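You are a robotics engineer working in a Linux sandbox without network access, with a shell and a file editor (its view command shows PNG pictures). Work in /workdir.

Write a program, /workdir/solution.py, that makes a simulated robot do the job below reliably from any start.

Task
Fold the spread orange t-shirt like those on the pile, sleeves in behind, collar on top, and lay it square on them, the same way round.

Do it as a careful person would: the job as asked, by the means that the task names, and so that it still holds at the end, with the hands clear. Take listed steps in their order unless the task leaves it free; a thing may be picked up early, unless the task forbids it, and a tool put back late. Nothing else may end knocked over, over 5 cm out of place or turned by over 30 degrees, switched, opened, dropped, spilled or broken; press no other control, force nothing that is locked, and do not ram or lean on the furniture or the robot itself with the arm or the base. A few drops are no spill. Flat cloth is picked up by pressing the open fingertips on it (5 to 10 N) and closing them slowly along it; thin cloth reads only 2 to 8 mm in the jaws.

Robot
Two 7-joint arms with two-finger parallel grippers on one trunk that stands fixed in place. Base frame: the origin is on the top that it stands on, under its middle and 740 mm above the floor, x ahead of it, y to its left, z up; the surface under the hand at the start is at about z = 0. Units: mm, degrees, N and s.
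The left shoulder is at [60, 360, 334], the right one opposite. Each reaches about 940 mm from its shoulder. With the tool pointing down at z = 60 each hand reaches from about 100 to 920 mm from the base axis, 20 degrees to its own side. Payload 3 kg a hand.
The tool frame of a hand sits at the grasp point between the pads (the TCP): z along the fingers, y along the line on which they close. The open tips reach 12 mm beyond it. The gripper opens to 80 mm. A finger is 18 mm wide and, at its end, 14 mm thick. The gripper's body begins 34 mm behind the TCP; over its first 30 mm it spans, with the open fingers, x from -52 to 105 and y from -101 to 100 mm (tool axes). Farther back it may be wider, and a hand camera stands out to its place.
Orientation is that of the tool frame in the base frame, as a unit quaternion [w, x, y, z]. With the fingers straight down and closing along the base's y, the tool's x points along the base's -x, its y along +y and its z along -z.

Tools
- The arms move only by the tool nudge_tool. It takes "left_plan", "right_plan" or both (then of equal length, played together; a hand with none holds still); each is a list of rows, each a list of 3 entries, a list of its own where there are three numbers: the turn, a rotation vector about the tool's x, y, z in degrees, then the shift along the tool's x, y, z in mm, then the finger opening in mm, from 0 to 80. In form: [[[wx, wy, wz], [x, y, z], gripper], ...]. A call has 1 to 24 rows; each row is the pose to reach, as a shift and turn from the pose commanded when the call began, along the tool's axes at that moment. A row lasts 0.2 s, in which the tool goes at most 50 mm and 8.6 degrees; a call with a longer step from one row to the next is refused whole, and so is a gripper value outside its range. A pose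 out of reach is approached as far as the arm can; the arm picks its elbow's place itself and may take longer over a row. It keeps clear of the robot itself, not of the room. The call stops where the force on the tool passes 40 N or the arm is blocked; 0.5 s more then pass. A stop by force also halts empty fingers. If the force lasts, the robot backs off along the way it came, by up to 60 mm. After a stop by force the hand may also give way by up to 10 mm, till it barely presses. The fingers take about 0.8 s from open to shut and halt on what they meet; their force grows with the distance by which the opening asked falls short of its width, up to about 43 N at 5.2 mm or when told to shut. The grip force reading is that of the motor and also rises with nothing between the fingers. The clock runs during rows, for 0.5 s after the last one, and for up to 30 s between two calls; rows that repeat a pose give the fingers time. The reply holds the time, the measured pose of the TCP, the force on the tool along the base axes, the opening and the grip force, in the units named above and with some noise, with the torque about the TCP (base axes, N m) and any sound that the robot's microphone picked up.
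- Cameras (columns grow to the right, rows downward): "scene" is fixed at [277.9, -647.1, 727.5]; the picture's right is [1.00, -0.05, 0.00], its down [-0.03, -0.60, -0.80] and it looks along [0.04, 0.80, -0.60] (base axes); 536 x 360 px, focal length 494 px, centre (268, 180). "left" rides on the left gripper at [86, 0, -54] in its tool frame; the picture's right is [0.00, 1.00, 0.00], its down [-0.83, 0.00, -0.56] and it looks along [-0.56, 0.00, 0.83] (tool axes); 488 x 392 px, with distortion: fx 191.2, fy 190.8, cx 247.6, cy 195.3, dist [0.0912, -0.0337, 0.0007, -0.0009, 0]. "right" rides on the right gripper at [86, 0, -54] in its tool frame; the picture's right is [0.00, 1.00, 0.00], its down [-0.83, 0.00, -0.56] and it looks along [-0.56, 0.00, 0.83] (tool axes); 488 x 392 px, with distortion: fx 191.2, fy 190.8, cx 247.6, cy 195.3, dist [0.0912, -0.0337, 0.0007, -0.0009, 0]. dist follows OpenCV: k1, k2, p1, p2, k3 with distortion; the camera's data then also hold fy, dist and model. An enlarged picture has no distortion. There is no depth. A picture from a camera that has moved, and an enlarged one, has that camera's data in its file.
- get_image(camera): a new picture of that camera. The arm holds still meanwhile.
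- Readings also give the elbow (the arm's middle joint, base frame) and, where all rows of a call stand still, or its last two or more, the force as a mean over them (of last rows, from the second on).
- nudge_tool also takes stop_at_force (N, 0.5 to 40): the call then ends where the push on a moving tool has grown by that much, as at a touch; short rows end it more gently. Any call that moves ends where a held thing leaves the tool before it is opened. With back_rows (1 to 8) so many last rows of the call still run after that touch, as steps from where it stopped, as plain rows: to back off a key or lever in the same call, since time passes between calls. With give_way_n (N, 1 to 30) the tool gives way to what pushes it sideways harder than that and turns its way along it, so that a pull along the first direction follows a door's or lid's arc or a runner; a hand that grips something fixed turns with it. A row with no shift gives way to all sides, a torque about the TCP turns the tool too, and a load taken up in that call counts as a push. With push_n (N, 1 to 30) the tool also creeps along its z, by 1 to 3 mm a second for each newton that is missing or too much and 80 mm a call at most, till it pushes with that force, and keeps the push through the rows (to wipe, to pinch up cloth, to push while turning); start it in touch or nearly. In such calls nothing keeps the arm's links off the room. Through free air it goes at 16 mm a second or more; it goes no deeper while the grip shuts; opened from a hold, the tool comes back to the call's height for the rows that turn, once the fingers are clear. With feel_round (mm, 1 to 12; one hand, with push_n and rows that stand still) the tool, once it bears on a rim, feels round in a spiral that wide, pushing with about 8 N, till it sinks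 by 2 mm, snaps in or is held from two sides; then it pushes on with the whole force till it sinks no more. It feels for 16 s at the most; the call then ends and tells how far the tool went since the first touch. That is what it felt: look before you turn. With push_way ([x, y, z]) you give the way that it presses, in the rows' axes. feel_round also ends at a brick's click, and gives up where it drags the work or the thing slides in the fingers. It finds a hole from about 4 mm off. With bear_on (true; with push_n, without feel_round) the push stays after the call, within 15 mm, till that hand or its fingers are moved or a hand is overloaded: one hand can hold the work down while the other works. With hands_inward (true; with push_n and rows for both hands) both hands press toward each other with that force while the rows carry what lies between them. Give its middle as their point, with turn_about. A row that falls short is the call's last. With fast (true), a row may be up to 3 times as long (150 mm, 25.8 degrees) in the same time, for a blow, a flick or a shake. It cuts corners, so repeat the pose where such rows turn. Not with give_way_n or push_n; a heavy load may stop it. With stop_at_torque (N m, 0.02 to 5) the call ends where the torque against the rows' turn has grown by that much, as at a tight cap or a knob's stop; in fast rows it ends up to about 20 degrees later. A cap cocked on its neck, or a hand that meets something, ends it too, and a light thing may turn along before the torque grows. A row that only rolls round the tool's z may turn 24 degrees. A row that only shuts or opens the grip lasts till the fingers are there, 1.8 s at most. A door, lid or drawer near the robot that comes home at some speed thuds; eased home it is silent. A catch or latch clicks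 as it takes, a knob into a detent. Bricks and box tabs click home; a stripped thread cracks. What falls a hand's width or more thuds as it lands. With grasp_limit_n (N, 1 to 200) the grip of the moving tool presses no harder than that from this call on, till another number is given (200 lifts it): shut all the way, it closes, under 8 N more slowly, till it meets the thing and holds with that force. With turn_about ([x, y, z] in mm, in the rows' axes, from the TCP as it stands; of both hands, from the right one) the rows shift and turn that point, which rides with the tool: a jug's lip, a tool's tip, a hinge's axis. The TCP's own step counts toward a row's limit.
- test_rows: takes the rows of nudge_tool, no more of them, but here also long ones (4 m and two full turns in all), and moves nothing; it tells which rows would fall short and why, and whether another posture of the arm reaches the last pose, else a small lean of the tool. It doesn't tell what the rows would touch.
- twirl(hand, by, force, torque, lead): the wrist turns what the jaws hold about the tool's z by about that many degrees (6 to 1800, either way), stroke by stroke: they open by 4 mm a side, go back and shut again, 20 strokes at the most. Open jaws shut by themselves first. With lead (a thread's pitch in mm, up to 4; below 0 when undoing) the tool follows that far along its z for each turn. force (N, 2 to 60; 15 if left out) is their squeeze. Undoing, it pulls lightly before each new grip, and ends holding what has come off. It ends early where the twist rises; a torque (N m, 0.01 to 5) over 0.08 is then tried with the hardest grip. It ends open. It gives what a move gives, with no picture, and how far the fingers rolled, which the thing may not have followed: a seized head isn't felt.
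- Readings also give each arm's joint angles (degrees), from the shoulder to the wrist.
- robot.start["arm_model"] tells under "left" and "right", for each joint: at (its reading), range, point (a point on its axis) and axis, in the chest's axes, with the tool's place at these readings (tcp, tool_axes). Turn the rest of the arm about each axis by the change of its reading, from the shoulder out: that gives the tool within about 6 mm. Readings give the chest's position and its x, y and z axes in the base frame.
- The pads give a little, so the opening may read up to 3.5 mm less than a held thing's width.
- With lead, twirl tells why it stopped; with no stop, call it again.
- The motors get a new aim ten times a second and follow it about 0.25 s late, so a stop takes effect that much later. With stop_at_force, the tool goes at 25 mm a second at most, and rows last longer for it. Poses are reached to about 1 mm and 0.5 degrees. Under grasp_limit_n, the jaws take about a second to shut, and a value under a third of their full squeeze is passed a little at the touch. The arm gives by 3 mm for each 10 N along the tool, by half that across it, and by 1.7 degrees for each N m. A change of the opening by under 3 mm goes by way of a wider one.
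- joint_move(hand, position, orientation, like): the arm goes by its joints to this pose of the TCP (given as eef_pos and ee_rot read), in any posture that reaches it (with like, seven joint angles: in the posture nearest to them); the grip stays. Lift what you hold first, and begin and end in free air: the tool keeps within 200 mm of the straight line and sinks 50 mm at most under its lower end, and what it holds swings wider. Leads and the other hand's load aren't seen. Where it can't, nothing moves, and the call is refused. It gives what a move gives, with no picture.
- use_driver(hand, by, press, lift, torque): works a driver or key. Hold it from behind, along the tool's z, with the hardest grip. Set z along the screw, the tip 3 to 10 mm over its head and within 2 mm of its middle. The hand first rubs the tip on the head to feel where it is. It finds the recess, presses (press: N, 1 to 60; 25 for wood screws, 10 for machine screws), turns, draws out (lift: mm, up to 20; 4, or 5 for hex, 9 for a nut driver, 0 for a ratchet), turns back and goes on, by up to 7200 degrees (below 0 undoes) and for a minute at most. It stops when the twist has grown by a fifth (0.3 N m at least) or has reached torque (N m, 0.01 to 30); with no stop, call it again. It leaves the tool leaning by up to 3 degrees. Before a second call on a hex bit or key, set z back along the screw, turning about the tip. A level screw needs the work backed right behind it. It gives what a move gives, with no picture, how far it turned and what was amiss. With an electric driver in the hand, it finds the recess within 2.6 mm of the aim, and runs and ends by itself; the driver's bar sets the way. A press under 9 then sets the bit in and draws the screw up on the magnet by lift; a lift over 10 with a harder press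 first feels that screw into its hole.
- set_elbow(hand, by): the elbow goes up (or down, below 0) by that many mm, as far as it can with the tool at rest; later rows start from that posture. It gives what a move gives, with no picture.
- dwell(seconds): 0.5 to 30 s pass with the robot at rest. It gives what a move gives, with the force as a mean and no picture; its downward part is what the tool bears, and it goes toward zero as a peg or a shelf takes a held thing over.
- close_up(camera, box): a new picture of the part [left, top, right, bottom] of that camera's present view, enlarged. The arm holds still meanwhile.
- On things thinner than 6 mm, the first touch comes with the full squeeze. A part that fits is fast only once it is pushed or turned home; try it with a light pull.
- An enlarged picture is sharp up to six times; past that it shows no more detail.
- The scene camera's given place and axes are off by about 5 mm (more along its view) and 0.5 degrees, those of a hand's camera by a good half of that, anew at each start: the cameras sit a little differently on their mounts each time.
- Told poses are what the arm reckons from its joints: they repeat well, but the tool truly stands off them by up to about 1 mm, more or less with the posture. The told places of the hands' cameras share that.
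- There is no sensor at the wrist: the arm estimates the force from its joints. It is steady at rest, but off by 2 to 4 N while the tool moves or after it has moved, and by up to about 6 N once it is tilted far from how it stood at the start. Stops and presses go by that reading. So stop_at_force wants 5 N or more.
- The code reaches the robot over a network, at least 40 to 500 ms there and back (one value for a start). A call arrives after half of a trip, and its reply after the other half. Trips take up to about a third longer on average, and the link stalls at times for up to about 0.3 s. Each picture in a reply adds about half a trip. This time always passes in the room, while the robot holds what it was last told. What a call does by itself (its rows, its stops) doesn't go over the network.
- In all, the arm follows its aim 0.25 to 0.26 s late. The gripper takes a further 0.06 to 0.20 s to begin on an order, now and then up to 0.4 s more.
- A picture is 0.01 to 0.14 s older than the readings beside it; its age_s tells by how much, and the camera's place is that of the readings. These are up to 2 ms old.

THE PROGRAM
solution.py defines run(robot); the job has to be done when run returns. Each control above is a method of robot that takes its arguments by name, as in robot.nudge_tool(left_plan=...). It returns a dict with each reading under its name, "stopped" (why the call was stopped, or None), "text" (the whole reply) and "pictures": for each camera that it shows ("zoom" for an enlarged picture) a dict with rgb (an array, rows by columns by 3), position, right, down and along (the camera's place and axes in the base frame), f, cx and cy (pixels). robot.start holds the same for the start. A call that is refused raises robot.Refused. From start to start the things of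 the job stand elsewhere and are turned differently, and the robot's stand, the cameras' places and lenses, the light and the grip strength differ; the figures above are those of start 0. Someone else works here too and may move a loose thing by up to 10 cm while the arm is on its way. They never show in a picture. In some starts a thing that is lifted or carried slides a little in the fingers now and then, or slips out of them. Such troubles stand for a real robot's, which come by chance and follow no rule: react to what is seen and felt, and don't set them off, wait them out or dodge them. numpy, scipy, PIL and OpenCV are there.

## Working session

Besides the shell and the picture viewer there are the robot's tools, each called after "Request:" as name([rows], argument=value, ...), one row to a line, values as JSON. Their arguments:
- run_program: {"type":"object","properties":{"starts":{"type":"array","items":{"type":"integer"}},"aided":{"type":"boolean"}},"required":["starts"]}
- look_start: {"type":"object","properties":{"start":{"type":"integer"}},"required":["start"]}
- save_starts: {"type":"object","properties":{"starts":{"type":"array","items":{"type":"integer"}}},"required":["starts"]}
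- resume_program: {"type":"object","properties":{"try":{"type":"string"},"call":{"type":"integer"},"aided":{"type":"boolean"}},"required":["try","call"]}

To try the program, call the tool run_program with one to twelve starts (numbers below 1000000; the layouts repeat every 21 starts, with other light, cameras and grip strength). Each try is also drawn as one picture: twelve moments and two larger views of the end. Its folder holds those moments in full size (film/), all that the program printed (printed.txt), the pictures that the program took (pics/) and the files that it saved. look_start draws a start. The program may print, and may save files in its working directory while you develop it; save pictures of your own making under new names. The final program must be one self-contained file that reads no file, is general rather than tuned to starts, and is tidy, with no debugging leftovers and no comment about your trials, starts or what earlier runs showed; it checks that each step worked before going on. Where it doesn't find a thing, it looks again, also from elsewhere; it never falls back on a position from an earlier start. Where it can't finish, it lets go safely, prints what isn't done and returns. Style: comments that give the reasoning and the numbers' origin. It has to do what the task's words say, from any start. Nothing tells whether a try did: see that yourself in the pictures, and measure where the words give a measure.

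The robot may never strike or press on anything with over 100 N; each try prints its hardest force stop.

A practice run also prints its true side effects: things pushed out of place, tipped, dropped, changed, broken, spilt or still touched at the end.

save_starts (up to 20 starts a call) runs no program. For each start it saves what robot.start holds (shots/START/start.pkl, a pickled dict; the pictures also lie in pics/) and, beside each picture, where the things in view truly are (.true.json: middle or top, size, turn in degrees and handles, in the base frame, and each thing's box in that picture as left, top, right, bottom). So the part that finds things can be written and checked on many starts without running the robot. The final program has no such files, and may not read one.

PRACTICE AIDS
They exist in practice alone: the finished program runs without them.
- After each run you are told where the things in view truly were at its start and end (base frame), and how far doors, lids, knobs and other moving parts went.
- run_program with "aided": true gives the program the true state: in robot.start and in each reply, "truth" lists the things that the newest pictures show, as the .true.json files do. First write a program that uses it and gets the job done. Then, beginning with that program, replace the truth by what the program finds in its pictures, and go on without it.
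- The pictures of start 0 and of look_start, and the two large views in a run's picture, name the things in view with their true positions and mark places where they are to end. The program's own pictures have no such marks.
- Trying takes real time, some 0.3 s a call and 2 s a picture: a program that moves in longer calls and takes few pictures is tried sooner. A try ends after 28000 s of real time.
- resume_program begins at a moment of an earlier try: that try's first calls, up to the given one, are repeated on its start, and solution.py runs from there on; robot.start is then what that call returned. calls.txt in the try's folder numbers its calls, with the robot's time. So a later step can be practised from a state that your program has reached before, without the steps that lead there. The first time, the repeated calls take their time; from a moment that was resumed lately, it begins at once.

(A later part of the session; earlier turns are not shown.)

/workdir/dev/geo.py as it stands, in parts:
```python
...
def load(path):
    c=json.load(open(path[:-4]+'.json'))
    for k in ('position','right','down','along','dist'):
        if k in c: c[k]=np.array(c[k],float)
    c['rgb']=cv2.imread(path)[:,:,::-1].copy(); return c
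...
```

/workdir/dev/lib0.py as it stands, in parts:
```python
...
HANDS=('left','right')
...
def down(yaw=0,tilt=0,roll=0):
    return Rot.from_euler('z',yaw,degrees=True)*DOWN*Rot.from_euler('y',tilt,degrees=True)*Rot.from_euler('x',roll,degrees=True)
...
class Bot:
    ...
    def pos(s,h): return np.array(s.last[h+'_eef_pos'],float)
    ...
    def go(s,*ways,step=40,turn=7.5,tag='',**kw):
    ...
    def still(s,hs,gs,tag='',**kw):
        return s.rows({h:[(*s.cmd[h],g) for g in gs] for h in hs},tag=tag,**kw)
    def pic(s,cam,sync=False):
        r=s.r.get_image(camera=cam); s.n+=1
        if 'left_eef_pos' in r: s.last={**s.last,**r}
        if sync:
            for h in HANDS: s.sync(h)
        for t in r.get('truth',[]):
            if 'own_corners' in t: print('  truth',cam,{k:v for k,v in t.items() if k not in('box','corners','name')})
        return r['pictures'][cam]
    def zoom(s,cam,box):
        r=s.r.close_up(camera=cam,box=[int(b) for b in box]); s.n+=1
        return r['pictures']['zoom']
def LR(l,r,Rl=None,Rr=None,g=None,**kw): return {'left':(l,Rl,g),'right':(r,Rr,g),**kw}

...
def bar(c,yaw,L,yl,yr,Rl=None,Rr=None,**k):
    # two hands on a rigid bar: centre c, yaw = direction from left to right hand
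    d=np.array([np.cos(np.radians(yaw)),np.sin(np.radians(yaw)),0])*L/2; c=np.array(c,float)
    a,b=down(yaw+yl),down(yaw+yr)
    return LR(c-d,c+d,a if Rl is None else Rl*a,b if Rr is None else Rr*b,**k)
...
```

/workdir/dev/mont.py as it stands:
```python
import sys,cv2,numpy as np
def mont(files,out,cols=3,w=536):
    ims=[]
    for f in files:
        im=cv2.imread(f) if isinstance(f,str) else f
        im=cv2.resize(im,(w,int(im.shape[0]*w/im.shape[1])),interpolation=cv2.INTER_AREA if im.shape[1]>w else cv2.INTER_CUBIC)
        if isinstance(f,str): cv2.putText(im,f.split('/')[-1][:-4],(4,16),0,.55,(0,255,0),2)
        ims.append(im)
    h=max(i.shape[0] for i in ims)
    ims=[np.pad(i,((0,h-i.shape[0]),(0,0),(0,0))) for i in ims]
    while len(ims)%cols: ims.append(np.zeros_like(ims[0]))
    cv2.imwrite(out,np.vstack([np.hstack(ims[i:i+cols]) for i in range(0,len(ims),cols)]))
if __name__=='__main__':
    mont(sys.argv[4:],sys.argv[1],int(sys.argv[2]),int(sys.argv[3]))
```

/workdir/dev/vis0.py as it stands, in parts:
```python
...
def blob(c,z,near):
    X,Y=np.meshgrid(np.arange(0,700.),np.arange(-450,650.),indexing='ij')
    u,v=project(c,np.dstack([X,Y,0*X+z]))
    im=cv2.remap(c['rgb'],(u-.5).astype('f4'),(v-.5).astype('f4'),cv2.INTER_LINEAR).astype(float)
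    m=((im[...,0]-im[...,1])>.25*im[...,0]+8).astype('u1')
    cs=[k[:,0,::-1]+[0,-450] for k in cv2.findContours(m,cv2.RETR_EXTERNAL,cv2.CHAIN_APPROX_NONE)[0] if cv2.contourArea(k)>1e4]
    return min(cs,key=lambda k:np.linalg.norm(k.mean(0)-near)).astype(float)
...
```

```bash
cd /workdir; ls runs; ls runs/011*; ls runs/011*/pics; cat runs/011*/printed.txt | cut -c1-260; cat runs/011*/calls.txt | tail -40 | cut -c1-150
```

```text
002_start1
004_start18
005_start18
006_start18
007_start18
008_start18
009_start18
010_start18
011_start18
calls.txt
film
film.png
pics
printed.txt
solution.py
051_scene.json
051_scene.png
058_right.json
058_right.png
059_zoom.json
059_zoom.png
067_scene.json
067_scene.png
069_scene.json
069_scene.png
070_left.json
070_left.png
073_scene.json
073_scene.png
080_scene.json
080_scene.png
084_left.json
084_left.png
085_zoom.json
085_zoom.png
086_zoom.json
086_zoom.png
[1] over t=75.3 real=9  | l [213.4, -32.9, 22.0] e2 F[1.4, -0.5, 0.4] w80.1 g0.1 | r [561.4, -29.8, 21.8] e2 F[1.0, -2.1, 0.7] w79.6 g0.1
[2] press t=77.3 real=24  | l [213.7, -32.8, 16.9] e5 F[2.2, -1.4, 5.2] w80.1 g0.1 | r [561.6, -29.5, 16.7] e6 F[-1.1, -1.4, 6.1] w79.4 g0.0
[3] spin t=82.1 real=65  | l [420.5, 165.0, 16.8] e2 F[-0.6, -0.3, 5.0] w80.1 g0.1 | r [420.7, -182.7, 16.6] e3 F[1.8, -0.5, 5.0] w79.4 g0.1
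[4] look t=86.5 real=80  | l [419.1, 330.5, 300.8] e1 F[2.4, -0.9, 2.2] w80.1 g0.1 | r [451.1, -20.4, 479.7] e1 F[-1.1, -1.4, 0.3] w79.6 g0.1
  truth right {'centre': [417.0, -18.0, 6.0], 'top_z': 23.0, 'own_corners': [[473.0, 242.0, 2.0], [371.0, 238.0, 1.0], [462.0, -140.0, 1.0], [390.0, -140.0, 5.0]], 'lies_open': 0.56, 'neck': [421.0, -238.0, 2.0]}
strip yaw -90.48992204432669 len 493.33301619936344 widths [222. 218. 213. 210. 209. 207. 207.]
[7] over t=92.7 real=88  | l [268.9, 150.5, 199.5] e1 F[1.4, 1.2, 1.0] w40.0 g0.1 | r [521.8, 0.3, 261.7] e1 F[-0.6, -1.0, 2.3] w39.6 g0.0
[8] over t=96.9 real=97  | l [336.5, 0.5, 23.8] e1 F[0.9, 0.0, 1.5] w40.0 g0.1 | r [500.5, 0.6, 24.7] e2 F[0.5, -0.6, 0.9] w39.6 g0.1
t: 96.9
left_eef_pos: [336.5, 0.5, 23.8]
left_ee_rot: [0.131, 0.005, 0.991, -0.001]
left_contact_force: [0.9, 0.0, 1.5]
left_torque: [-0.05, 0.19, 0.11]
left_width: 40.0
left_grasp_force: 0.1
left_joint angles: [-56.3, -49.2, 127.9, 139.4, 82.0, 22.0, 2.7]
left_elbow: [-37.0, 97.0, 502.1]
right_eef_pos: [500.5, 0.6, 24.7]
right_ee_rot: [-0.001, 0.988, -0.006, -0.151]
right_contact_force: [0.5, -0.6, 0.9]
right_torque: [-0.01, 0.13, -0.11]
right_width: 39.6
right_grasp_force: 0.1
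right_joint angles: [32.6, 38.8, 4.5, 109.6, 10.6, 46.1, -151.1]
right_elbow: [276.9, -213.0, 529.1]
left joints allow a turn about the tool's z of: [320.0, -20.0]
right joints allow a turn about the tool's z of: [290.0, -100.0]
chest position: [0.0, -0.0, 334.0]
chest axes: [[1.0, 0.0, 0.0], [0.0, 1.0, 0.0], [0.0, 0.0, 1.0]]
[9] press t=98.8 real=109  | l [337.9, 0.8, 18.6] e6 F[1.9, -1.1, 5.7] w40.0 g0.0 | r [498.5, 0.4, 18.3] e7 F[0.3, -0.8, 3.9] w39.6 g0.2
[10] close t=100.8 real=128  | l [338.9, 1.1, 18.3] e3 F[-0.4, 0.4, 7.1] w6.6 g25.7 | r [498.7, 0.7, 18.3] e4 F[-2.5, -2.1, 8.1] w6.4 g23.3
  truth scene {'centre': [418.0, -15.0, 6.0], 'top_z': 25.0, 'own_corners': [[476.0, 225.0, 2.0], [372.0, 222.0, 1.0], [463.0, -125.0, 1.0], [392.0, -126.0, 5.0]], 'lies_open': 0.53, 'neck': [424.0, -222.0, 2.0]}
[12] lift t=104.8 real=168  | l [337.1, 1.7, 306.1] e2 F[1.2, 1.5, 0.2] w6.6 g24.8 | r [499.3, -0.6, 304.8] e4 F[0.7, -0.3, -0.8] w6.2 g22.8
  truth scene {'centre': [418.0, -1.0, 187.0], 'top_z': 307.0, 'own_corners': [[501.0, 4.0, 63.0], [357.0, 5.0, 68.0], [430.0, 21.0, 126.0], [410.0, -2.0, 131.0]], 'lies_open': 0.1, 'neck': [421.0, -31.0, 69.0]}
  truth left {'centre': [418.0, 1.0, 187.0], 'top_z': 307.0, 'own_corners': [[501.0, 7.0, 63.0], [357.0, 7.0, 68.0], [430.0, 22.0, 126.0], [410.0, -1.0, 131.0]], 'lies_open': 0.1, 'neck': [421.0, -25.0, 68.0]}
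[15] carry t=111.0 real=228  | l [324.1, 532.2, 304.7] e2 F[2.3, 0.0, 0.5] w6.4 g23.5 | r [318.6, 365.1, 304.6] e4 F[0.3, -0.7, 0.8] w5.1 g40.7
  truth scene {'centre': [320.0, 451.0, 185.0], 'top_z': 307.0, 'own_corners': [[324.0, 368.0, 60.0], [327.0, 519.0, 66.0], [338.0, 440.0, 121.0], [320.0, 455.0, 129.0]], 'lies_open': 0.1, 'neck': [299.0, 447.0, 67.0]}
25 every row is in reach
30 every row is in reach
35 every row is in reach
40 every row is in reach
[17] lay t=118.0 real=287  | l [544.8, 532.1, 74.1] e3 F[-0.4, -1.7, 2.2] w6.4 g23.7 | r [538.1, 364.0, 73.9] e4 F[0.1, 1.3, 1.3] w5.1 g41.0
  truth scene {'centre': [446.0, 455.0, 54.0], 'top_z': 82.0, 'own_corners': [[341.0, 370.0, 47.0], [346.0, 527.0, 48.0], [390.0, 446.0, 47.0], [385.0, 463.0, 51.0]], 'lies_open': 0.3, 'neck': [321.0, 453.0, 43.0]}
[19] open t=124.4 real=333  | l [544.6, 532.0, 74.3] e3 F[-1.8, -0.9, 2.5] w30.4 g0.1 | r [538.1, 363.9, 73.9] e4 F[0.6, 0.4, 1.3] w29.9 g0.0
[20] look t=128.4 real=344  | l [501.9, 439.6, 400.5] e2 F[1.0, -0.5, -1.0] w80.1 g0.1 | r [476.2, -49.9, 298.8] e4 F[-0.1, -1.2, 0.6] w79.6 g0.0
  truth left {'centre': [445.0, 455.0, 53.0], 'top_z': 77.0, 'own_corners': [[340.0, 370.0, 47.0], [345.0, 527.0, 48.0], [390.0, 446.0, 46.0], [385.0, 463.0, 51.0]], 'lies_open': 0.31, 'neck': [321.0, 453.0, 43.0]}
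24 49.8 s nudge_tool
25 51.8 s nudge_tool
26 54.2 s nudge_tool
27 57.1 s nudge_tool
28 57.5 s get_image
29 58.0 s get_image
30 61.9 s nudge_tool
31 62.3 s get_image
32 64.0 s nudge_tool
33 67.8 s nudge_tool
34 68.2 s get_image
35 68.7 s close_up
36 69.2 s get_image
37 75.3 s nudge_tool
38 77.3 s nudge_tool
39 82.1 s nudge_tool
40 86.5 s nudge_tool
41 86.9 s get_image
42 87.5 s close_up
43 92.7 s nudge_tool
44 96.9 s nudge_tool
45 98.8 s nudge_tool
46 100.8 s nudge_tool
47 101.3 s get_image
48 104.8 s nudge_tool
49 105.2 s get_image
50 105.8 s get_image
51 111.0 s nudge_tool
52 111.3 s get_image
53 111.9 s test_rows
54 112.3 s test_rows
55 112.7 s test_rows
56 113.1 s test_rows
57 118.0 s nudge_tool
58 118.3 s get_image
59 124.4 s nudge_tool
60 128.4 s nudge_tool
61 128.8 s get_image
62 129.3 s close_up
63 129.9 s close_up
```

View /workdir/runs/011_start18/film.png

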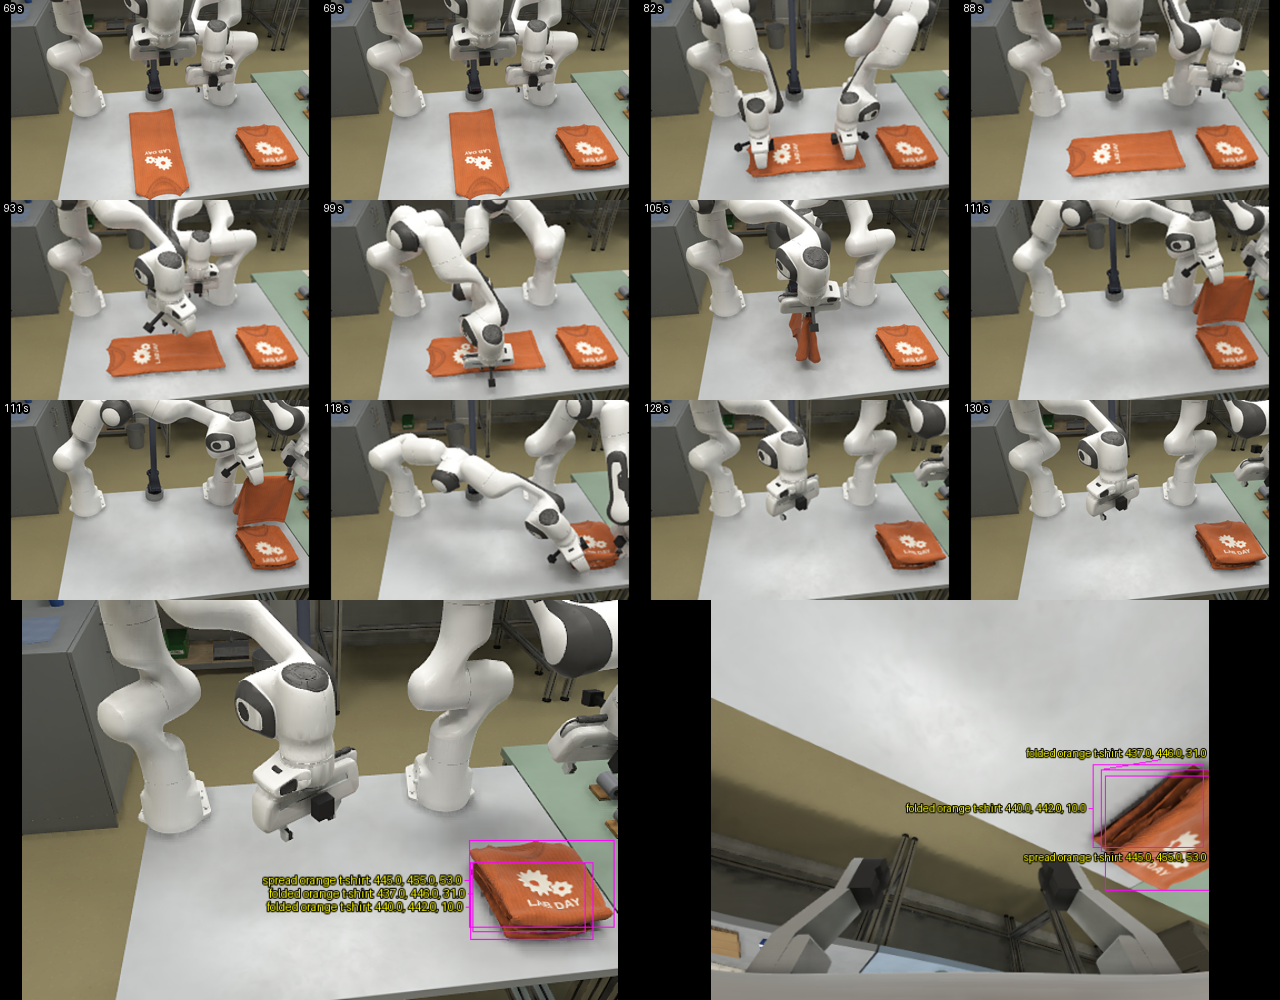

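```bash
cd /workdir; R=runs/011_start18/pics; python3 dev/mont.py dev/m.png 3 600 $R/059_zoom.png $R/067_scene.png $R/069_scene.png $R/070_left.png $R/073_scene.png $R/080_scene.png $R/084_left.png $R/085_zoom.png $R/086_zoom.png
```

```text
(no output)
```

View /workdir/dev/m.png

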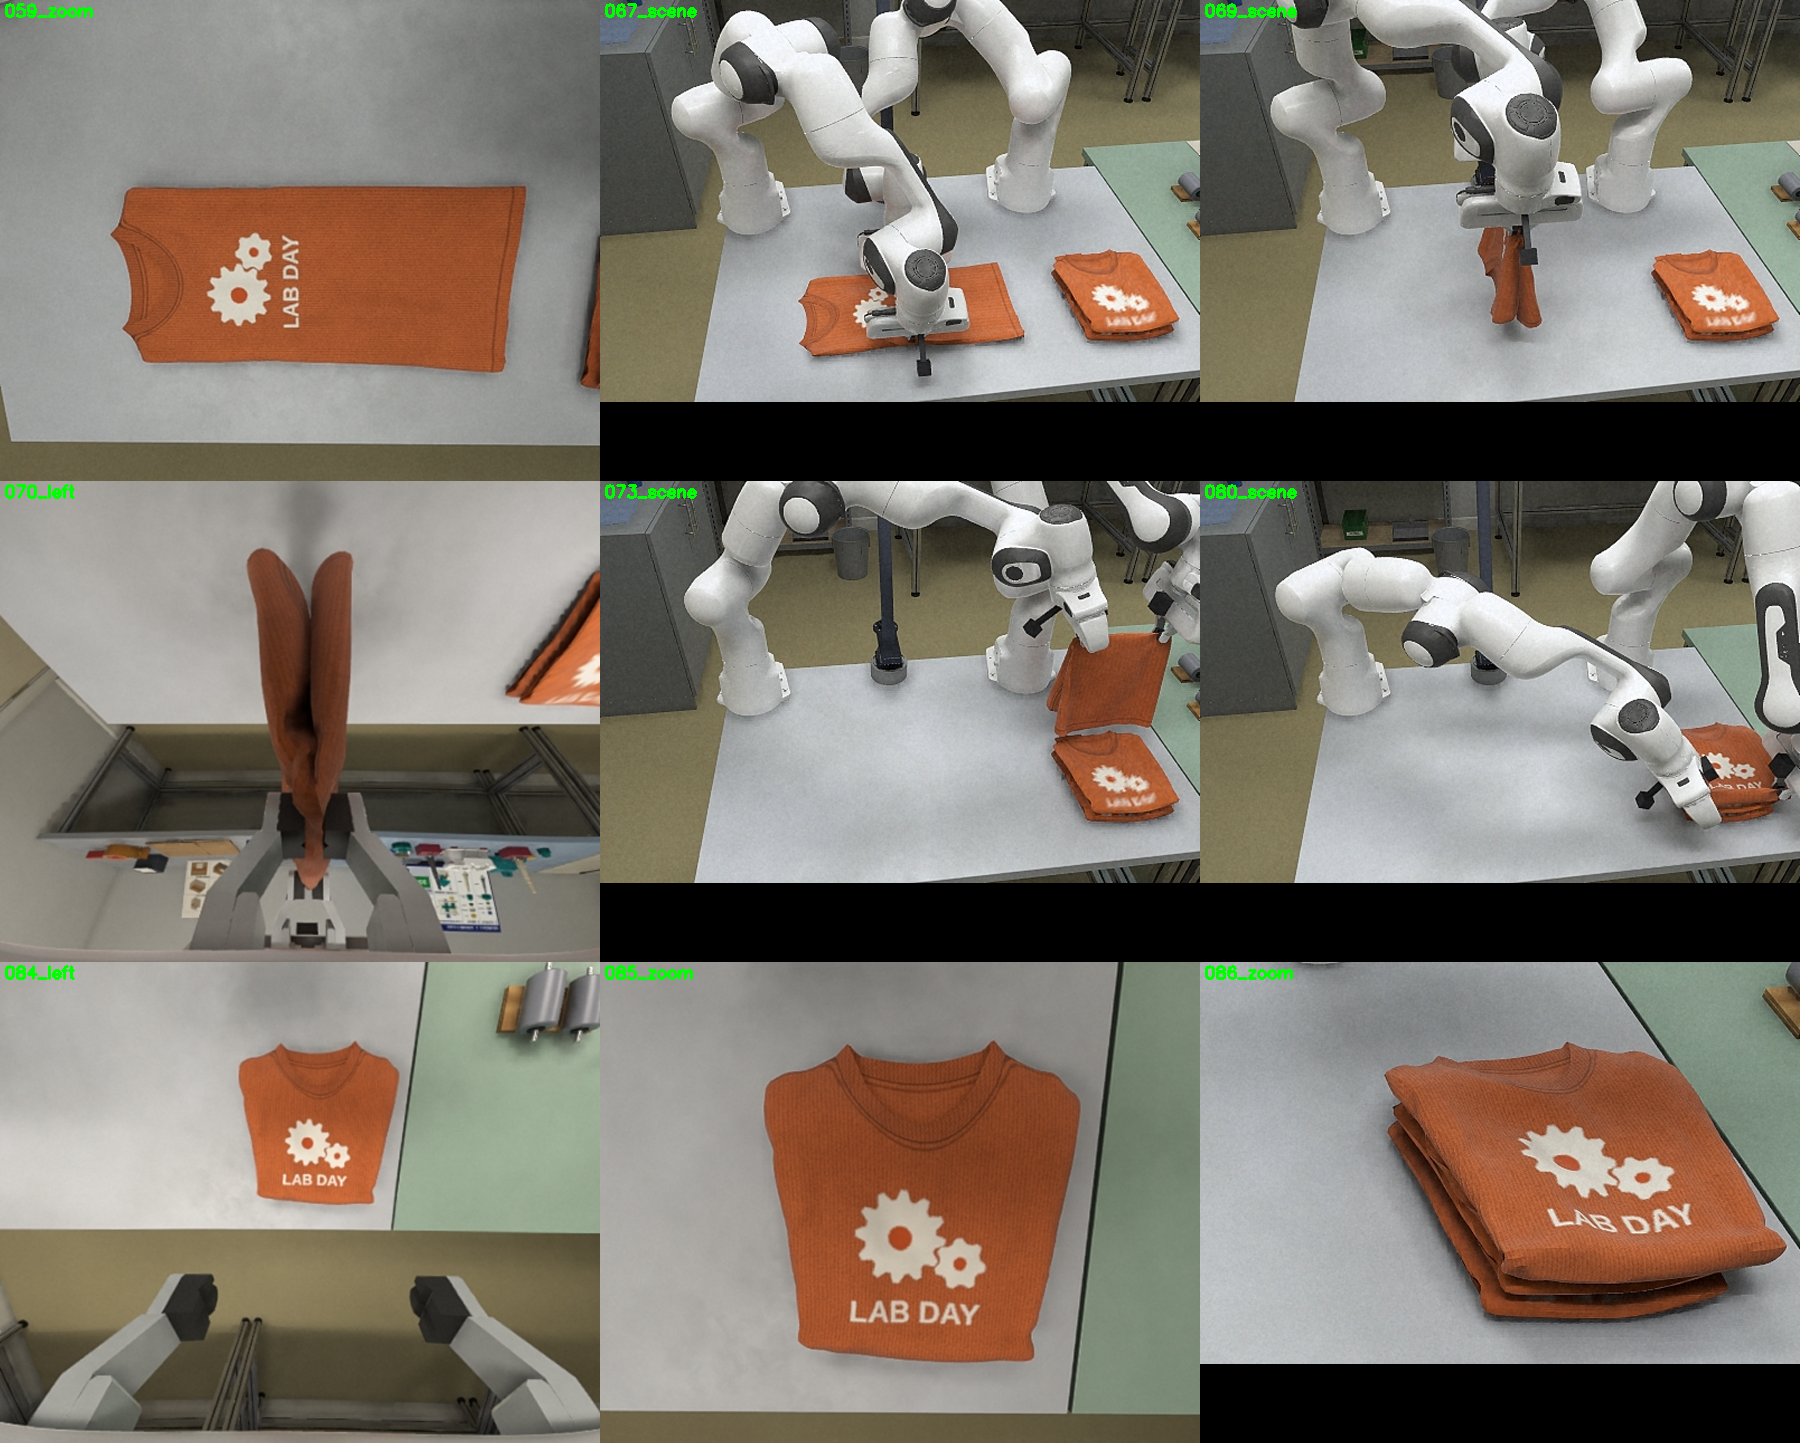

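```bash
cd /workdir; cat > dev/e8.py <<'EOF'
def tilt(y,t): return Rot.from_rotvec(np.radians(t)*np.array([-np.sin(np.radians(y)),np.cos(np.radians(y)),0]))
def outline(k,u):
    u=np.array(u,float); v=np.array([-u[1],u[0]]); a,l=k@u,k@v
    A=np.linspace(a.min()+12,a.max()-25,8)
    hi=np.array([l[abs(a-x)<2].max() for x in A]); lo=np.array([l[abs(a-x)<2].min() for x in A])
    print('a',a.min(),a.max(),'hi',hi,'lo',lo,'w',hi-lo,'fill',cv2.contourArea(k.astype('f4'))/np.prod(cv2.minAreaRect(k.astype('f4'))[1]))
def main(b):
    c=np.array([395,-32,0.]); y0=-90; g=40; L=124; T=23
    B=lambda c,t=T,**k: bar(c,y0,L,0,180,Rl=tilt(y0,-t),Rr=tilt(y0,t),**k)
    b.go(LR(c+[0,220,200],c+[0,-200,250],down(-90),down(90),g),B(c+[0,0,130]),B(c+[0,0,26]),tag='over',turn=8.4)
    b.still(HANDS,[g]*5,push_n=7,tag='press')
    b.still(HANDS,[0],push_n=7,tag='close')
    b.pic('scene')
    L+=2
    b.go(B(c+[0,0,60]),B(c+[0,0,285]),step=25,tag='lift')
    b.pic('scene'); b.pic('left')
    for t in (35,47):
        b.go(B(c+[0,0,285],t),tag='lean'); b.pic('scene'); b.pic('left')
    b.go(B(c+[0,0,285],35),B(c+[80,0,275],35),B(c+[62,0,235],35),B(c+[-80,0,90],35),B(c+[-125,0,46],T),B(c+[-140,0,35],T),step=18,tag='lay')
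    b.pic('scene')
    b.still(HANDS,[30],tag='open')
    b.go(B(c+[-140,0,140]),LR([400,300,300],[450,-32,400],down(-30),down(0,18),80),tag='look')
    b.pic('right',True); outline(blob(b.zoom('right',[160,30,340,230]),15,c[:2]),[1,0]); b.pic('scene')
EOF
cat dev/lib0.py dev/vis0.py dev/e8.py > solution.py
```

```text
(no output)
```

Request:
resume_program(try="008_start18", call=36, aided=true)

```text
start 18: the program ran to its end; ended at 102 s after 16 calls; force stops 0; side effects: lab tee is still touched; picture: runs/012_start18/film.png
truly, at the start (base frame, mm): spread orange t-shirt middle [361.0, -11.0, 2.0], its own corners (two of the hem, then the upper outer ends) [[88.0, 150.0, 2.0], [116.0, -213.0, 3.0], [509.0, -275.0, 3.0], [466.0, 272.0, 2.0]], the middle of its top edge [584.0, 6.0, 2.0], 100% lying open; folded orange t-shirt middle [437.0, 446.0, 31.0], turned 91.0 degrees; folded orange t-shirt middle [440.0, 442.0, 10.0], turned 89.0 degrees
truly, at the end (base frame, mm): spread orange t-shirt middle [369.0, -30.0, 20.0], its own corners (two of the hem, then the upper outer ends) [[436.0, 107.0, 2.0], [423.0, -84.0, 2.0], [454.0, -72.0, 13.0], [425.0, 34.0, 14.0]], the middle of its top edge [439.0, -21.0, 6.0], 27% lying open; folded orange t-shirt middle [440.0, 442.0, 10.0], turned 89.0 degrees; folded orange t-shirt middle [437.0, 446.0, 31.0], turned 91.0 degrees
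.51, 'neck': [601.0, -23.0, 2.0]}
[5] lift t=86.2 real=163  | l [395.0, 27.1, 284.8] e4 F[2.9, -0.9, 0.3] w4.0 g15.0 | r [394.9, -89.9, 284.8] e5 F[-0.3, -0.7, -1.3] w3.1 g41.3
  truth scene {'centre': [395.0, -30.0, 152.0], 'top_z': 286.0, 'own_corners': [[374.0, 67.0, 18.0], [361.0, -102.0, 11.0], [392.0, -74.0, 56.0], [386.0, 21.0, 73.0]], 'lies_open': 0.11, 'neck': [395.0, -23.0, 63.0]}
  truth left {'centre': [398.0, -30.0, 152.0], 'top_z': 285.0, 'own_corners': [[379.0, 67.0, 18.0], [370.0, -100.0, 10.0], [398.0, -74.0, 56.0], [389.0, 21.0, 72.0]], 'lies_open': 0.11, 'neck': [399.0, -23.0, 63.0]}
[8] lean t=88.6 real=217  | l [395.8, 27.3, 284.3] e4 F[1.0, -2.2, 1.6] w4.0 g14.4 | r [395.7, -89.9, 284.4] e5 F[-0.1, -1.5, -0.4] w3.1 g41.1
  truth scene {'centre': [397.0, -31.0, 152.0], 'top_z': 289.0, 'own_corners': [[371.0, 61.0, 16.0], [368.0, -90.0, 10.0], [402.0, -66.0, 56.0], [385.0, 17.0, 69.0]], 'lies_open': 0.12, 'neck': [383.0, -27.0, 67.0]}
  truth left {'centre': [397.0, -31.0, 152.0], 'top_z': 289.0, 'own_corners': [[370.0, 61.0, 16.0], [369.0, -89.0, 10.0], [402.0, -66.0, 56.0], [386.0, 17.0, 69.0]], 'lies_open': 0.12, 'neck': [383.0, -27.0, 67.0]}
[11] lean t=91.0 real=270  | l [396.0, 26.9, 285.0] e4 F[1.9, 0.7, -0.8] w4.0 g15.0 | r [395.4, -89.7, 284.2] e5 F[0.5, 0.7, -0.1] w3.1 g41.3
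  truth scene {'centre': [397.0, -31.0, 154.0], 'top_z': 293.0, 'own_corners': [[354.0, 52.0, 16.0], [366.0, -72.0, 12.0], [404.0, -56.0, 56.0], [387.0, 13.0, 67.0]], 'lies_open': 0.12, 'neck': [389.0, -29.0, 73.0]}
  truth left {'centre': [397.0, -31.0, 153.0], 'top_z': 293.0, 'own_corners': [[353.0, 52.0, 17.0], [366.0, -74.0, 12.0], [404.0, -56.0, 56.0], [387.0, 14.0, 67.0]], 'lies_open': 0.12, 'neck': [388.0, -29.0, 73.0]}
[14] lay t=95.9 real=365  | l [410.4, 26.9, 185.9] e4 F[1.8, -0.7, -0.4] w4.0 g14.7 | r [409.8, -89.3, 185.5] e6 F[1.6, -0.4, 1.7] w3.1 g41.4
[15] lay t=101.2 real=491  | l [278.2, 26.9, 51.4] e29 F[-1.1, -0.5, 1.2] w4.0 g15.4 | r [269.9, -90.1, 45.3] e19 F[0.4, -0.6, 1.7] w3.1 g40.7
SHORT ['left hand out of reach, approached as far as the arm can: row 12 (row 12: the arm would meet the other arm; short by 9.0 mm and 2.0 degrees)'] [[22.8, 21.8, 35.9, 142.8, 131.8, 1.7, -167.1], [10.1, 19.5, 41.7, 150.2, 136.0, 3.5, -177.6]]
  truth scene {'centre': [369.0, -30.0, 20.0], 'top_z': 58.0, 'own_corners': [[436.0, 107.0, 2.0], [423.0, -84.0, 2.0], [454.0, -73.0, 13.0], [425.0, 34.0, 14.0]], 'lies_open': 0.27, 'neck': [439.0, -21.0, 6.0]}
```

```bash
cd /workdir; head -8 runs/012*/printed.txt | cut -c1-250; R=runs/012_start18/pics; ls $R/*.png; python3 dev/mont.py dev/m.png 4 480 $(ls $R/*.png | tail -8)
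```

```text
[1] over t=74.7 real=6  | l [396.7, 30.0, 26.6] e2 F[1.1, -0.3, -0.4] w40.0 g0.1 | r [394.9, -91.9, 24.8] e2 F[-0.3, -0.4, 1.8] w39.6 g0.1
[2] press t=76.7 real=22  | l [396.6, 26.7, 19.1] e8 F[1.7, 0.5, 6.0] w40.0 g0.1 | r [395.1, -89.8, 21.1] e6 F[-0.4, -1.6, 1.1] w39.6 g0.0
[3] close t=82.6 real=94  | l [397.1, 26.2, 18.7] e5 F[1.6, 0.0, 7.7] w4.2 g15.5 | r [394.9, -88.4, 18.6] e6 F[0.4, -1.0, 6.7] w3.1 g41.5
  truth scene {'centre': [395.0, -33.0, 6.0], 'top_z': 25.0, 'own_corners': [[152.0, 26.0, 2.0], [154.0, -76.0, 1.0], [505.0, 12.0, 1.0], [509.0, -59.0, 5.0]], 'lies_open': 0.51, 'neck': [601.0, -23.0, 2.0]}
[5] lift t=86.2 real=163  | l [395.0, 27.1, 284.8] e4 F[2.9, -0.9, 0.3] w4.0 g15.0 | r [394.9, -89.9, 284.8] e5 F[-0.3, -0.7, -1.3] w3.1 g41.3
  truth scene {'centre': [395.0, -30.0, 152.0], 'top_z': 286.0, 'own_corners': [[374.0, 67.0, 18.0], [361.0, -102.0, 11.0], [392.0, -74.0, 56.0], [386.0, 21.0, 73.0]], 'lies_open': 0.11, 'neck': [395.0, -23.0, 63.0]}
  truth left {'centre': [398.0, -30.0, 152.0], 'top_z': 285.0, 'own_corners': [[379.0, 67.0, 18.0], [370.0, -100.0, 10.0], [398.0, -74.0, 56.0], [389.0, 21.0, 72.0]], 'lies_open': 0.11, 'neck': [399.0, -23.0, 63.0]}
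[8] lean t=88.6 real=217  | l [395.8, 27.3, 284.3] e4 F[1.0, -2.2, 1.6] w4.0 g14.4 | r [395.7, -89.9, 284.4] e5 F[-0.1, -1.5, -0.4] w3.1 g41.1
runs/012_start18/pics/051_scene.png
runs/012_start18/pics/057_scene.png
runs/012_start18/pics/059_scene.png
runs/012_start18/pics/060_left.png
runs/012_start18/pics/062_scene.png
runs/012_start18/pics/063_left.png
runs/012_start18/pics/065_scene.png
runs/012_start18/pics/066_left.png
runs/012_start18/pics/070_scene.png
```

View /workdir/dev/m.png

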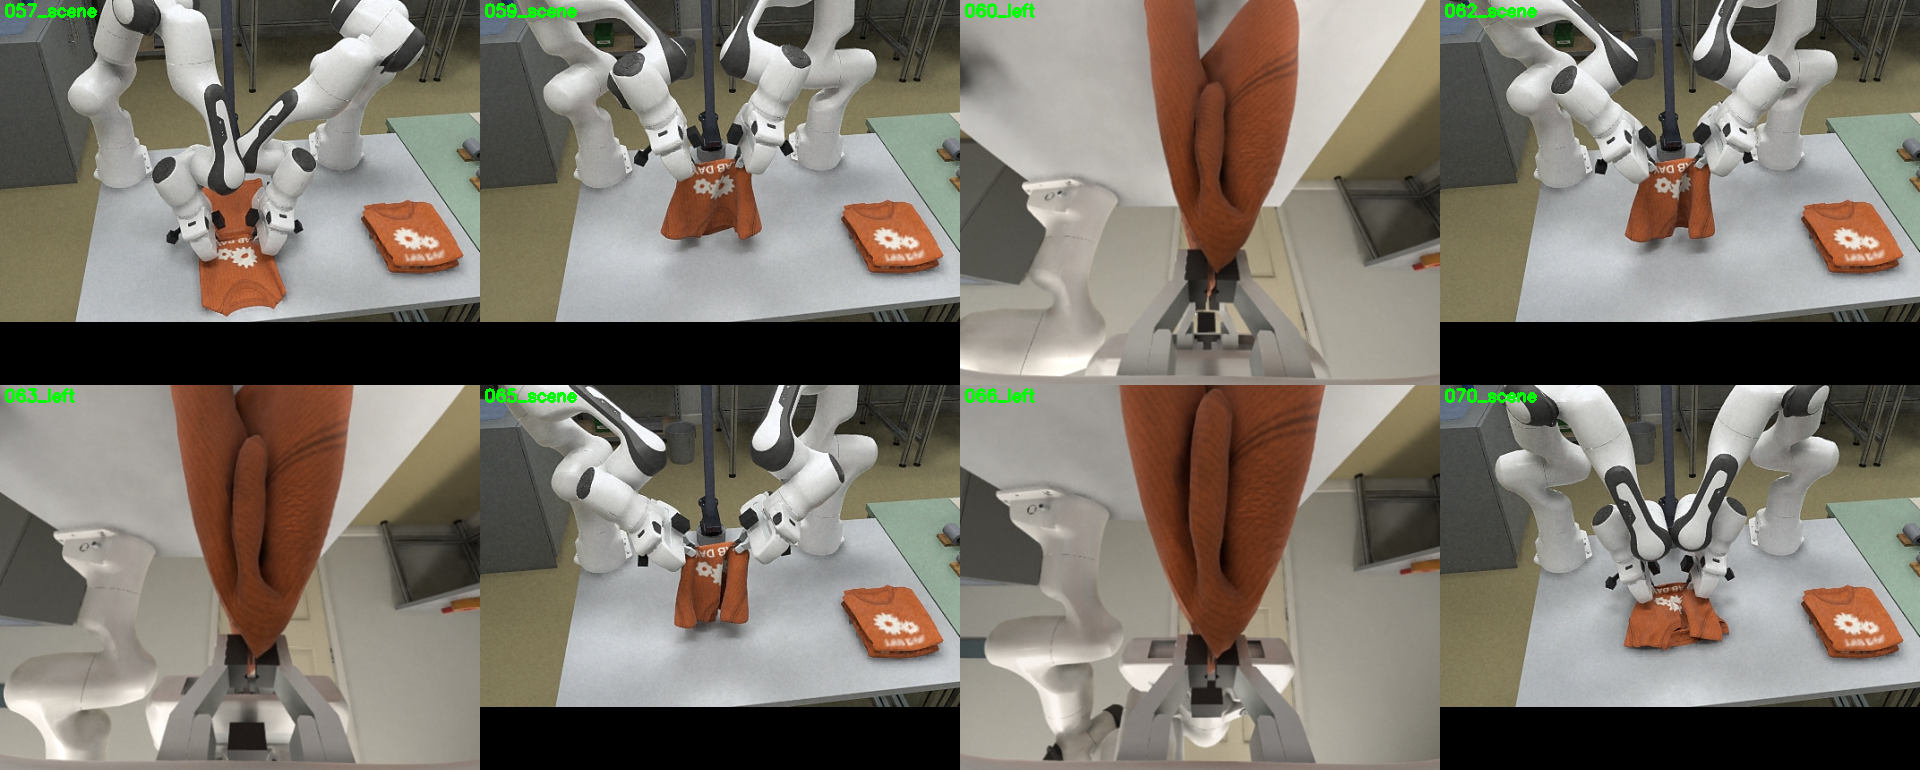

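```bash
cd /workdir; cat > dev/e9.py <<'EOF'
def tilt(y,t): return Rot.from_rotvec(np.radians(t)*np.array([-np.sin(np.radians(y)),np.cos(np.radians(y)),0]))
def main(b):
    c=np.array([395,-32,0.]); y0=-90; g=GG; L=LL; T=TT
    B=lambda c,t=T,**k: bar(c,y0,L,0,180,Rl=tilt(y0,-t),Rr=tilt(y0,t),**k)
    b.go(LR(c+[0,220,200],c+[0,-200,250],down(-90),down(90),g),B(c+[0,0,130]),B(c+[0,0,21]),tag='over',turn=8.4)
    b.still(HANDS,[g]*5,push_n=7,tag='press')
    b.still(HANDS,[0],push_n=7,tag='close')
    L=np.linalg.norm(b.pos('left')-b.pos('right'))+3
    b.go(B(c+[0,0,60]),B(c+[0,0,285]),step=25,tag='lift')
    b.pic('scene'); b.pic('left')
EOF
(echo "GG,LL,TT=76,154,18"; cat dev/lib0.py dev/vis0.py dev/e9.py) > solution.py
```

```text
(no output)
```

Request:
resume_program(try="008_start18", call=36, aided=true)

```text
start 18: the program ran to its end; ended at 87 s after 6 calls; force stops 0; side effects: lab tee is still touched; picture: runs/013_start18/film.png
truly, at the start (base frame, mm): spread orange t-shirt middle [361.0, -11.0, 2.0], its own corners (two of the hem, then the upper outer ends) [[88.0, 150.0, 2.0], [116.0, -213.0, 3.0], [509.0, -275.0, 3.0], [466.0, 272.0, 2.0]], the middle of its top edge [584.0, 6.0, 2.0], 100% lying open; folded orange t-shirt middle [437.0, 446.0, 31.0], turned 91.0 degrees; folded orange t-shirt middle [440.0, 442.0, 10.0], turned 89.0 degrees
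truly, at the end (base frame, mm): spread orange t-shirt middle [397.0, -36.0, 189.0], its own corners (two of the hem, then the upper outer ends) [[398.0, 22.0, 35.0], [382.0, -91.0, 52.0], [386.0, -27.0, 154.0], [403.0, -51.0, 149.0]], the middle of its top edge [422.0, -27.0, 87.0], 9% lying open
[1] over t=74.6 real=10  | l [396.5, 45.1, 21.7] e2 F[1.0, -0.7, 0.3] w75.9 g0.1 | r [395.0, -107.3, 20.7] e2 F[-1.3, -0.3, 2.1] w75.7 g0.1
[2] press t=76.5 real=27  | l [396.8, 44.0, 18.4] e3 F[0.4, 1.3, 8.5] w75.9 g0.1 | r [394.8, -106.8, 18.5] e3 F[-0.9, -1.4, 5.6] w75.7 g0.0
[3] close t=82.4 real=97  | l [397.3, 43.0, 18.8] e4 F[2.5, 0.7, 7.2] w8.4 g11.9 | r [395.0, -105.7, 18.2] e4 F[-0.5, 0.7, 7.2] w8.4 g40.7
[4] lift t=85.5 real=134  | l [395.1, 42.8, 285.0] e1 F[1.5, 1.3, 0.6] w8.1 g11.6 | r [394.5, -105.9, 285.4] e2 F[-0.5, 0.1, -0.4] w8.4 g41.1
  truth scene {'centre': [397.0, -36.0, 189.0], 'top_z': 298.0, 'own_corners': [[396.0, 22.0, 35.0], [382.0, -91.0, 52.0], [386.0, -27.0, 155.0], [402.0, -50.0, 149.0]], 'lies_open': 0.09, 'neck': [422.0, -27.0, 87.0]}
  truth left {'centre': [395.0, -36.0, 189.0], 'top_z': 298.0, 'own_corners': [[389.0, 22.0, 34.0], [377.0, -91.0, 52.0], [384.0, -27.0, 155.0], [400.0, -50.0, 149.0]], 'lies_open': 0.09, 'neck': [418.0, -27.0, 87.0]}
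```

```bash
cd /workdir; R=runs/013_start18/pics; python3 dev/mont.py dev/m.png 2 900 $(ls $R/*.png | tail -2)
```

```text
(no output)
```

View /workdir/dev/m.png

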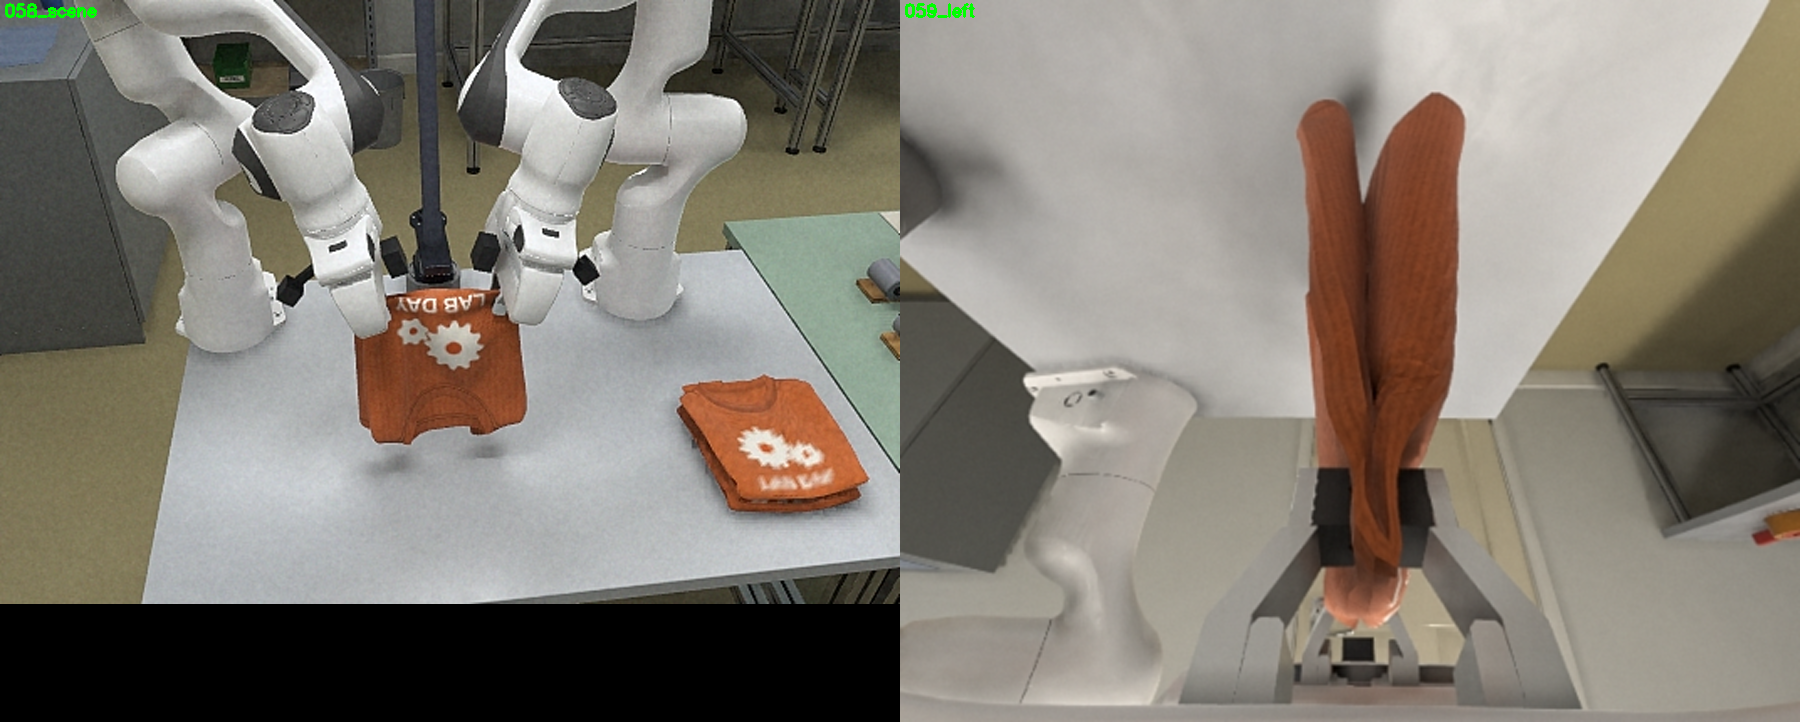

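```bash
cd /workdir; ls shots/0 shots/0/pics; cat > dev/lay.py <<'EOF'
import pickle,json,glob,numpy as np,cv2
for s in range(21):
    st=pickle.load(open(f'shots/{s}/start.pkl','rb'))
    T=None
    for f in glob.glob(f'shots/{s}/pics/*.true.json')+glob.glob(f'shots/{s}/*.true.json'):
        d=json.load(open(f)); d=d if isinstance(d,list) else d.get('things',d)
        for t in d:
            if 'own_corners' in t: T=t
    c=np.array(T['own_corners'])[:,:2]; hem=(c[0]+c[1])/2; nk=np.array(T['neck'][:2]); u=nk-hem
    yaw=np.degrees(np.arctan2(u[1],u[0]))
    cols=[]
    for cam in ('left','right'):
        im=st['pictures'][cam]['rgb'][:240].astype(float); sc=(im[...,0]-im[...,1])/(im.sum(2)+1)
        m=sc>.2
        g=(np.abs(sc)<.06)&(im.min(2)>90)&(im[...,2]>.75*im[...,0])
        cols.append((np.median(im[m],0).astype(int).tolist() if m.sum()>200 else None,np.median(im[g],0).astype(int).tolist() if g.sum()>200 else None))
    print(s,'hem',hem,'neck',nk,'yaw %.1f'%yaw,'len %.0f'%np.linalg.norm(u),st['left_eef_pos'],st['right_eef_pos'],st['left_ee_rot'],cols)
EOF
python3 dev/lay.py
```

```text
shots/0:
pics
start.pkl

shots/0/pics:
000_left.json
000_left.png
000_left.true.json
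000_right.json
000_right.png
000_right.true.json
000_scene.json
000_scene.png
000_scene.true.json
0 hem [ 96.5 -28.5] neck [578.  17.] yaw 5.4 len 484 [591.8, 198.2, 307.9] [497.7, -288.8, 256.4] [0.0, 0.0, 1.0, 0.0] [([198, 103, 54], [188, 186, 169]), ([213, 116, 69], [191, 192, 195])]
1 hem [ 52.5 -50. ] neck [ 530. -125.] yaw -8.9 len 483 [489.8, 195.6, 289.5] [497.2, -268.2, 299.2] [0.0, 0.0, 1.0, 0.0] [([204, 111, 64], [199, 199, 198]), ([252, 141, 82], [252, 253, 251])]
2 hem [ 63.5 -43.5] neck [545.   4.] yaw 5.6 len 484 [613.4, 129.4, 310.9] [559.0, -335.6, 338.1] [0.0, 0.0, 1.0, 0.0] [([190, 105, 63], [192, 197, 203]), ([230, 130, 80], [175, 170, 152])]
3 hem [118.  -55.5] neck [599.  -5.] yaw 6.0 len 484 [672.6, 151.6, 317.1] [565.5, -355.0, 338.0] [0.001, 0.001, 1.0, 0.0] [([176, 92, 53], [168, 168, 167]), ([182, 98, 58], [150, 153, 156])]
4 hem [ 60. -70.] neck [543. -43.] yaw 3.2 len 484 [640.6, 201.1, 250.4] [525.4, -360.3, 331.9] [0.0, 0.0, 1.0, 0.0] [([194, 96, 53], [201, 185, 176]), ([254, 144, 82], [252, 250, 246])]
5 hem [109.5 -52. ] neck [587.  25.] yaw 9.2 len 484 [550.0, 138.3, 290.7] [490.2, -303.8, 242.2] [0.0, 0.0, 1.0, 0.0] [([145, 77, 43], [148, 152, 151]), ([205, 113, 69], [180, 185, 189])]
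6 hem [ 51.5 -47. ] neck [535. -62.] yaw -1.8 len 484 [555.7, 208.7, 334.0] [608.1, -346.4, 331.6] [0.0, 0.0, 1.0, 0.0] [([226, 126, 74], [242, 249, 251]), ([187, 103, 59], [170, 174, 174])]
7 hem [106.5 -24. ] neck [590.  -1.] yaw 2.7 len 484 [569.4, 177.0, 336.4] [586.0, -325.8, 334.2] [0.0, 0.0, 1.0, 0.0] [([203, 103, 58], [209, 199, 198]), ([202, 110, 64], [181, 185, 185])]
8 hem [ 47.5 -20.5] neck [531. -24.] yaw -0.4 len 484 [473.6, 199.4, 330.4] [486.4, -309.1, 248.4] [0.0, -0.002, 1.0, 0.0] [([226, 114, 60], [226, 214, 200]), ([211, 110, 59], [206, 200, 188])]
9 hem [ 43.5 -38.5] neck [525. -84.] yaw -5.4 len 484 [594.7, 155.7, 315.9] [575.6, -343.1, 251.8] [0.0, 0.0, 1.0, 0.0] [([203, 112, 64], [205, 209, 207]), ([218, 120, 70], [209, 212, 210])]
10 hem [ 84. -25.] neck [567.  -2.] yaw 2.7 len 484 [646.7, 181.7, 256.9] [465.8, -257.8, 295.1] [0.0, 0.0, 1.0, 0.0] [([204, 111, 63], [199, 200, 195]), ([203, 114, 66], [184, 190, 190])]
11 hem [ 35.5 -25. ] neck [519. -37.] yaw -1.4 len 484 [639.4, 246.6, 311.3] [486.7, -257.7, 289.5] [0.0, 0.001, 1.0, 0.0] [([203, 102, 52], [211, 200, 187]), ([227, 112, 57], [228, 207, 188])]
12 hem [ 95.5 -19.5] neck [577.  30.] yaw 5.9 len 484 [660.4, 160.1, 274.3] [619.3, -265.0, 256.2] [0.0, 0.0, 1.0, 0.0] [([183, 101, 57], [185, 190, 188]), ([177, 97, 56], [165, 169, 169])]
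13 hem [ 71.  -44.5] neck [548.  39.] yaw 9.9 len 484 [661.4, 142.3, 334.1] [532.6, -233.1, 253.4] [0.0, 0.0, 1.0, 0.0] [([192, 103, 57], [198, 199, 192]), ([204, 108, 61], [200, 199, 194])]
14 hem [ 48.5 -26. ] neck [532. -35.] yaw -1.1 len 484 [564.8, 126.3, 290.3] [559.2, -293.9, 321.2] [0.0, 0.0, 1.0, 0.0] [([189, 111, 69], [171, 185, 196]), ([188, 100, 60], [184, 184, 189])]
15 hem [ 44.5 -69. ] neck [528. -51.] yaw 2.1 len 484 [627.7, 233.4, 301.2] [489.2, -218.9, 269.1] [0.0, 0.0, 1.0, 0.0] [([174, 94, 57], [183, 185, 190]), ([197, 109, 66], [186, 192, 199])]
16 hem [117.5 -38.5] neck [597.  24.] yaw 7.4 len 484 [546.5, 206.3, 264.0] [498.5, -254.4, 252.7] [0.0, 0.0, 1.0, 0.0] [([192, 103, 60], [200, 202, 202]), ([182, 97, 56], [165, 164, 164])]
17 hem [ 81. -45.] neck [563. -80.] yaw -4.2 len 483 [597.2, 220.5, 256.0] [528.7, -335.8, 323.0] [0.0, 0.0, 1.0, 0.0] [([170, 90, 53], [176, 177, 181]), ([187, 96, 56], [191, 185, 186])]
18 hem [102.  -31.5] neck [584.   6.] yaw 4.4 len 483 [567.7, 208.0, 280.0] [437.3, -269.9, 328.9] [0.0, 0.0, 1.0, 0.0] [([204, 107, 60], [215, 211, 205]), ([178, 96, 55], [172, 173, 171])]
19 hem [ 62.5 -19. ] neck [542. -83.] yaw -7.6 len 484 [538.2, 190.3, 269.5] [518.3, -283.3, 322.9] [-0.001, 0.0, 1.0, 0.0] [([196, 102, 58], [202, 199, 197]), ([202, 109, 63], [204, 204, 203])]
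20 hem [ 52.  -44.5] neck [ 531. -115.] yaw -8.4 len 484 [630.5, 242.7, 290.0] [474.7, -234.6, 295.4] [0.0, 0.001, 1.0, 0.0] [([199, 102, 55], [213, 201, 187]), ([212, 113, 60], [205, 201, 189])]
```

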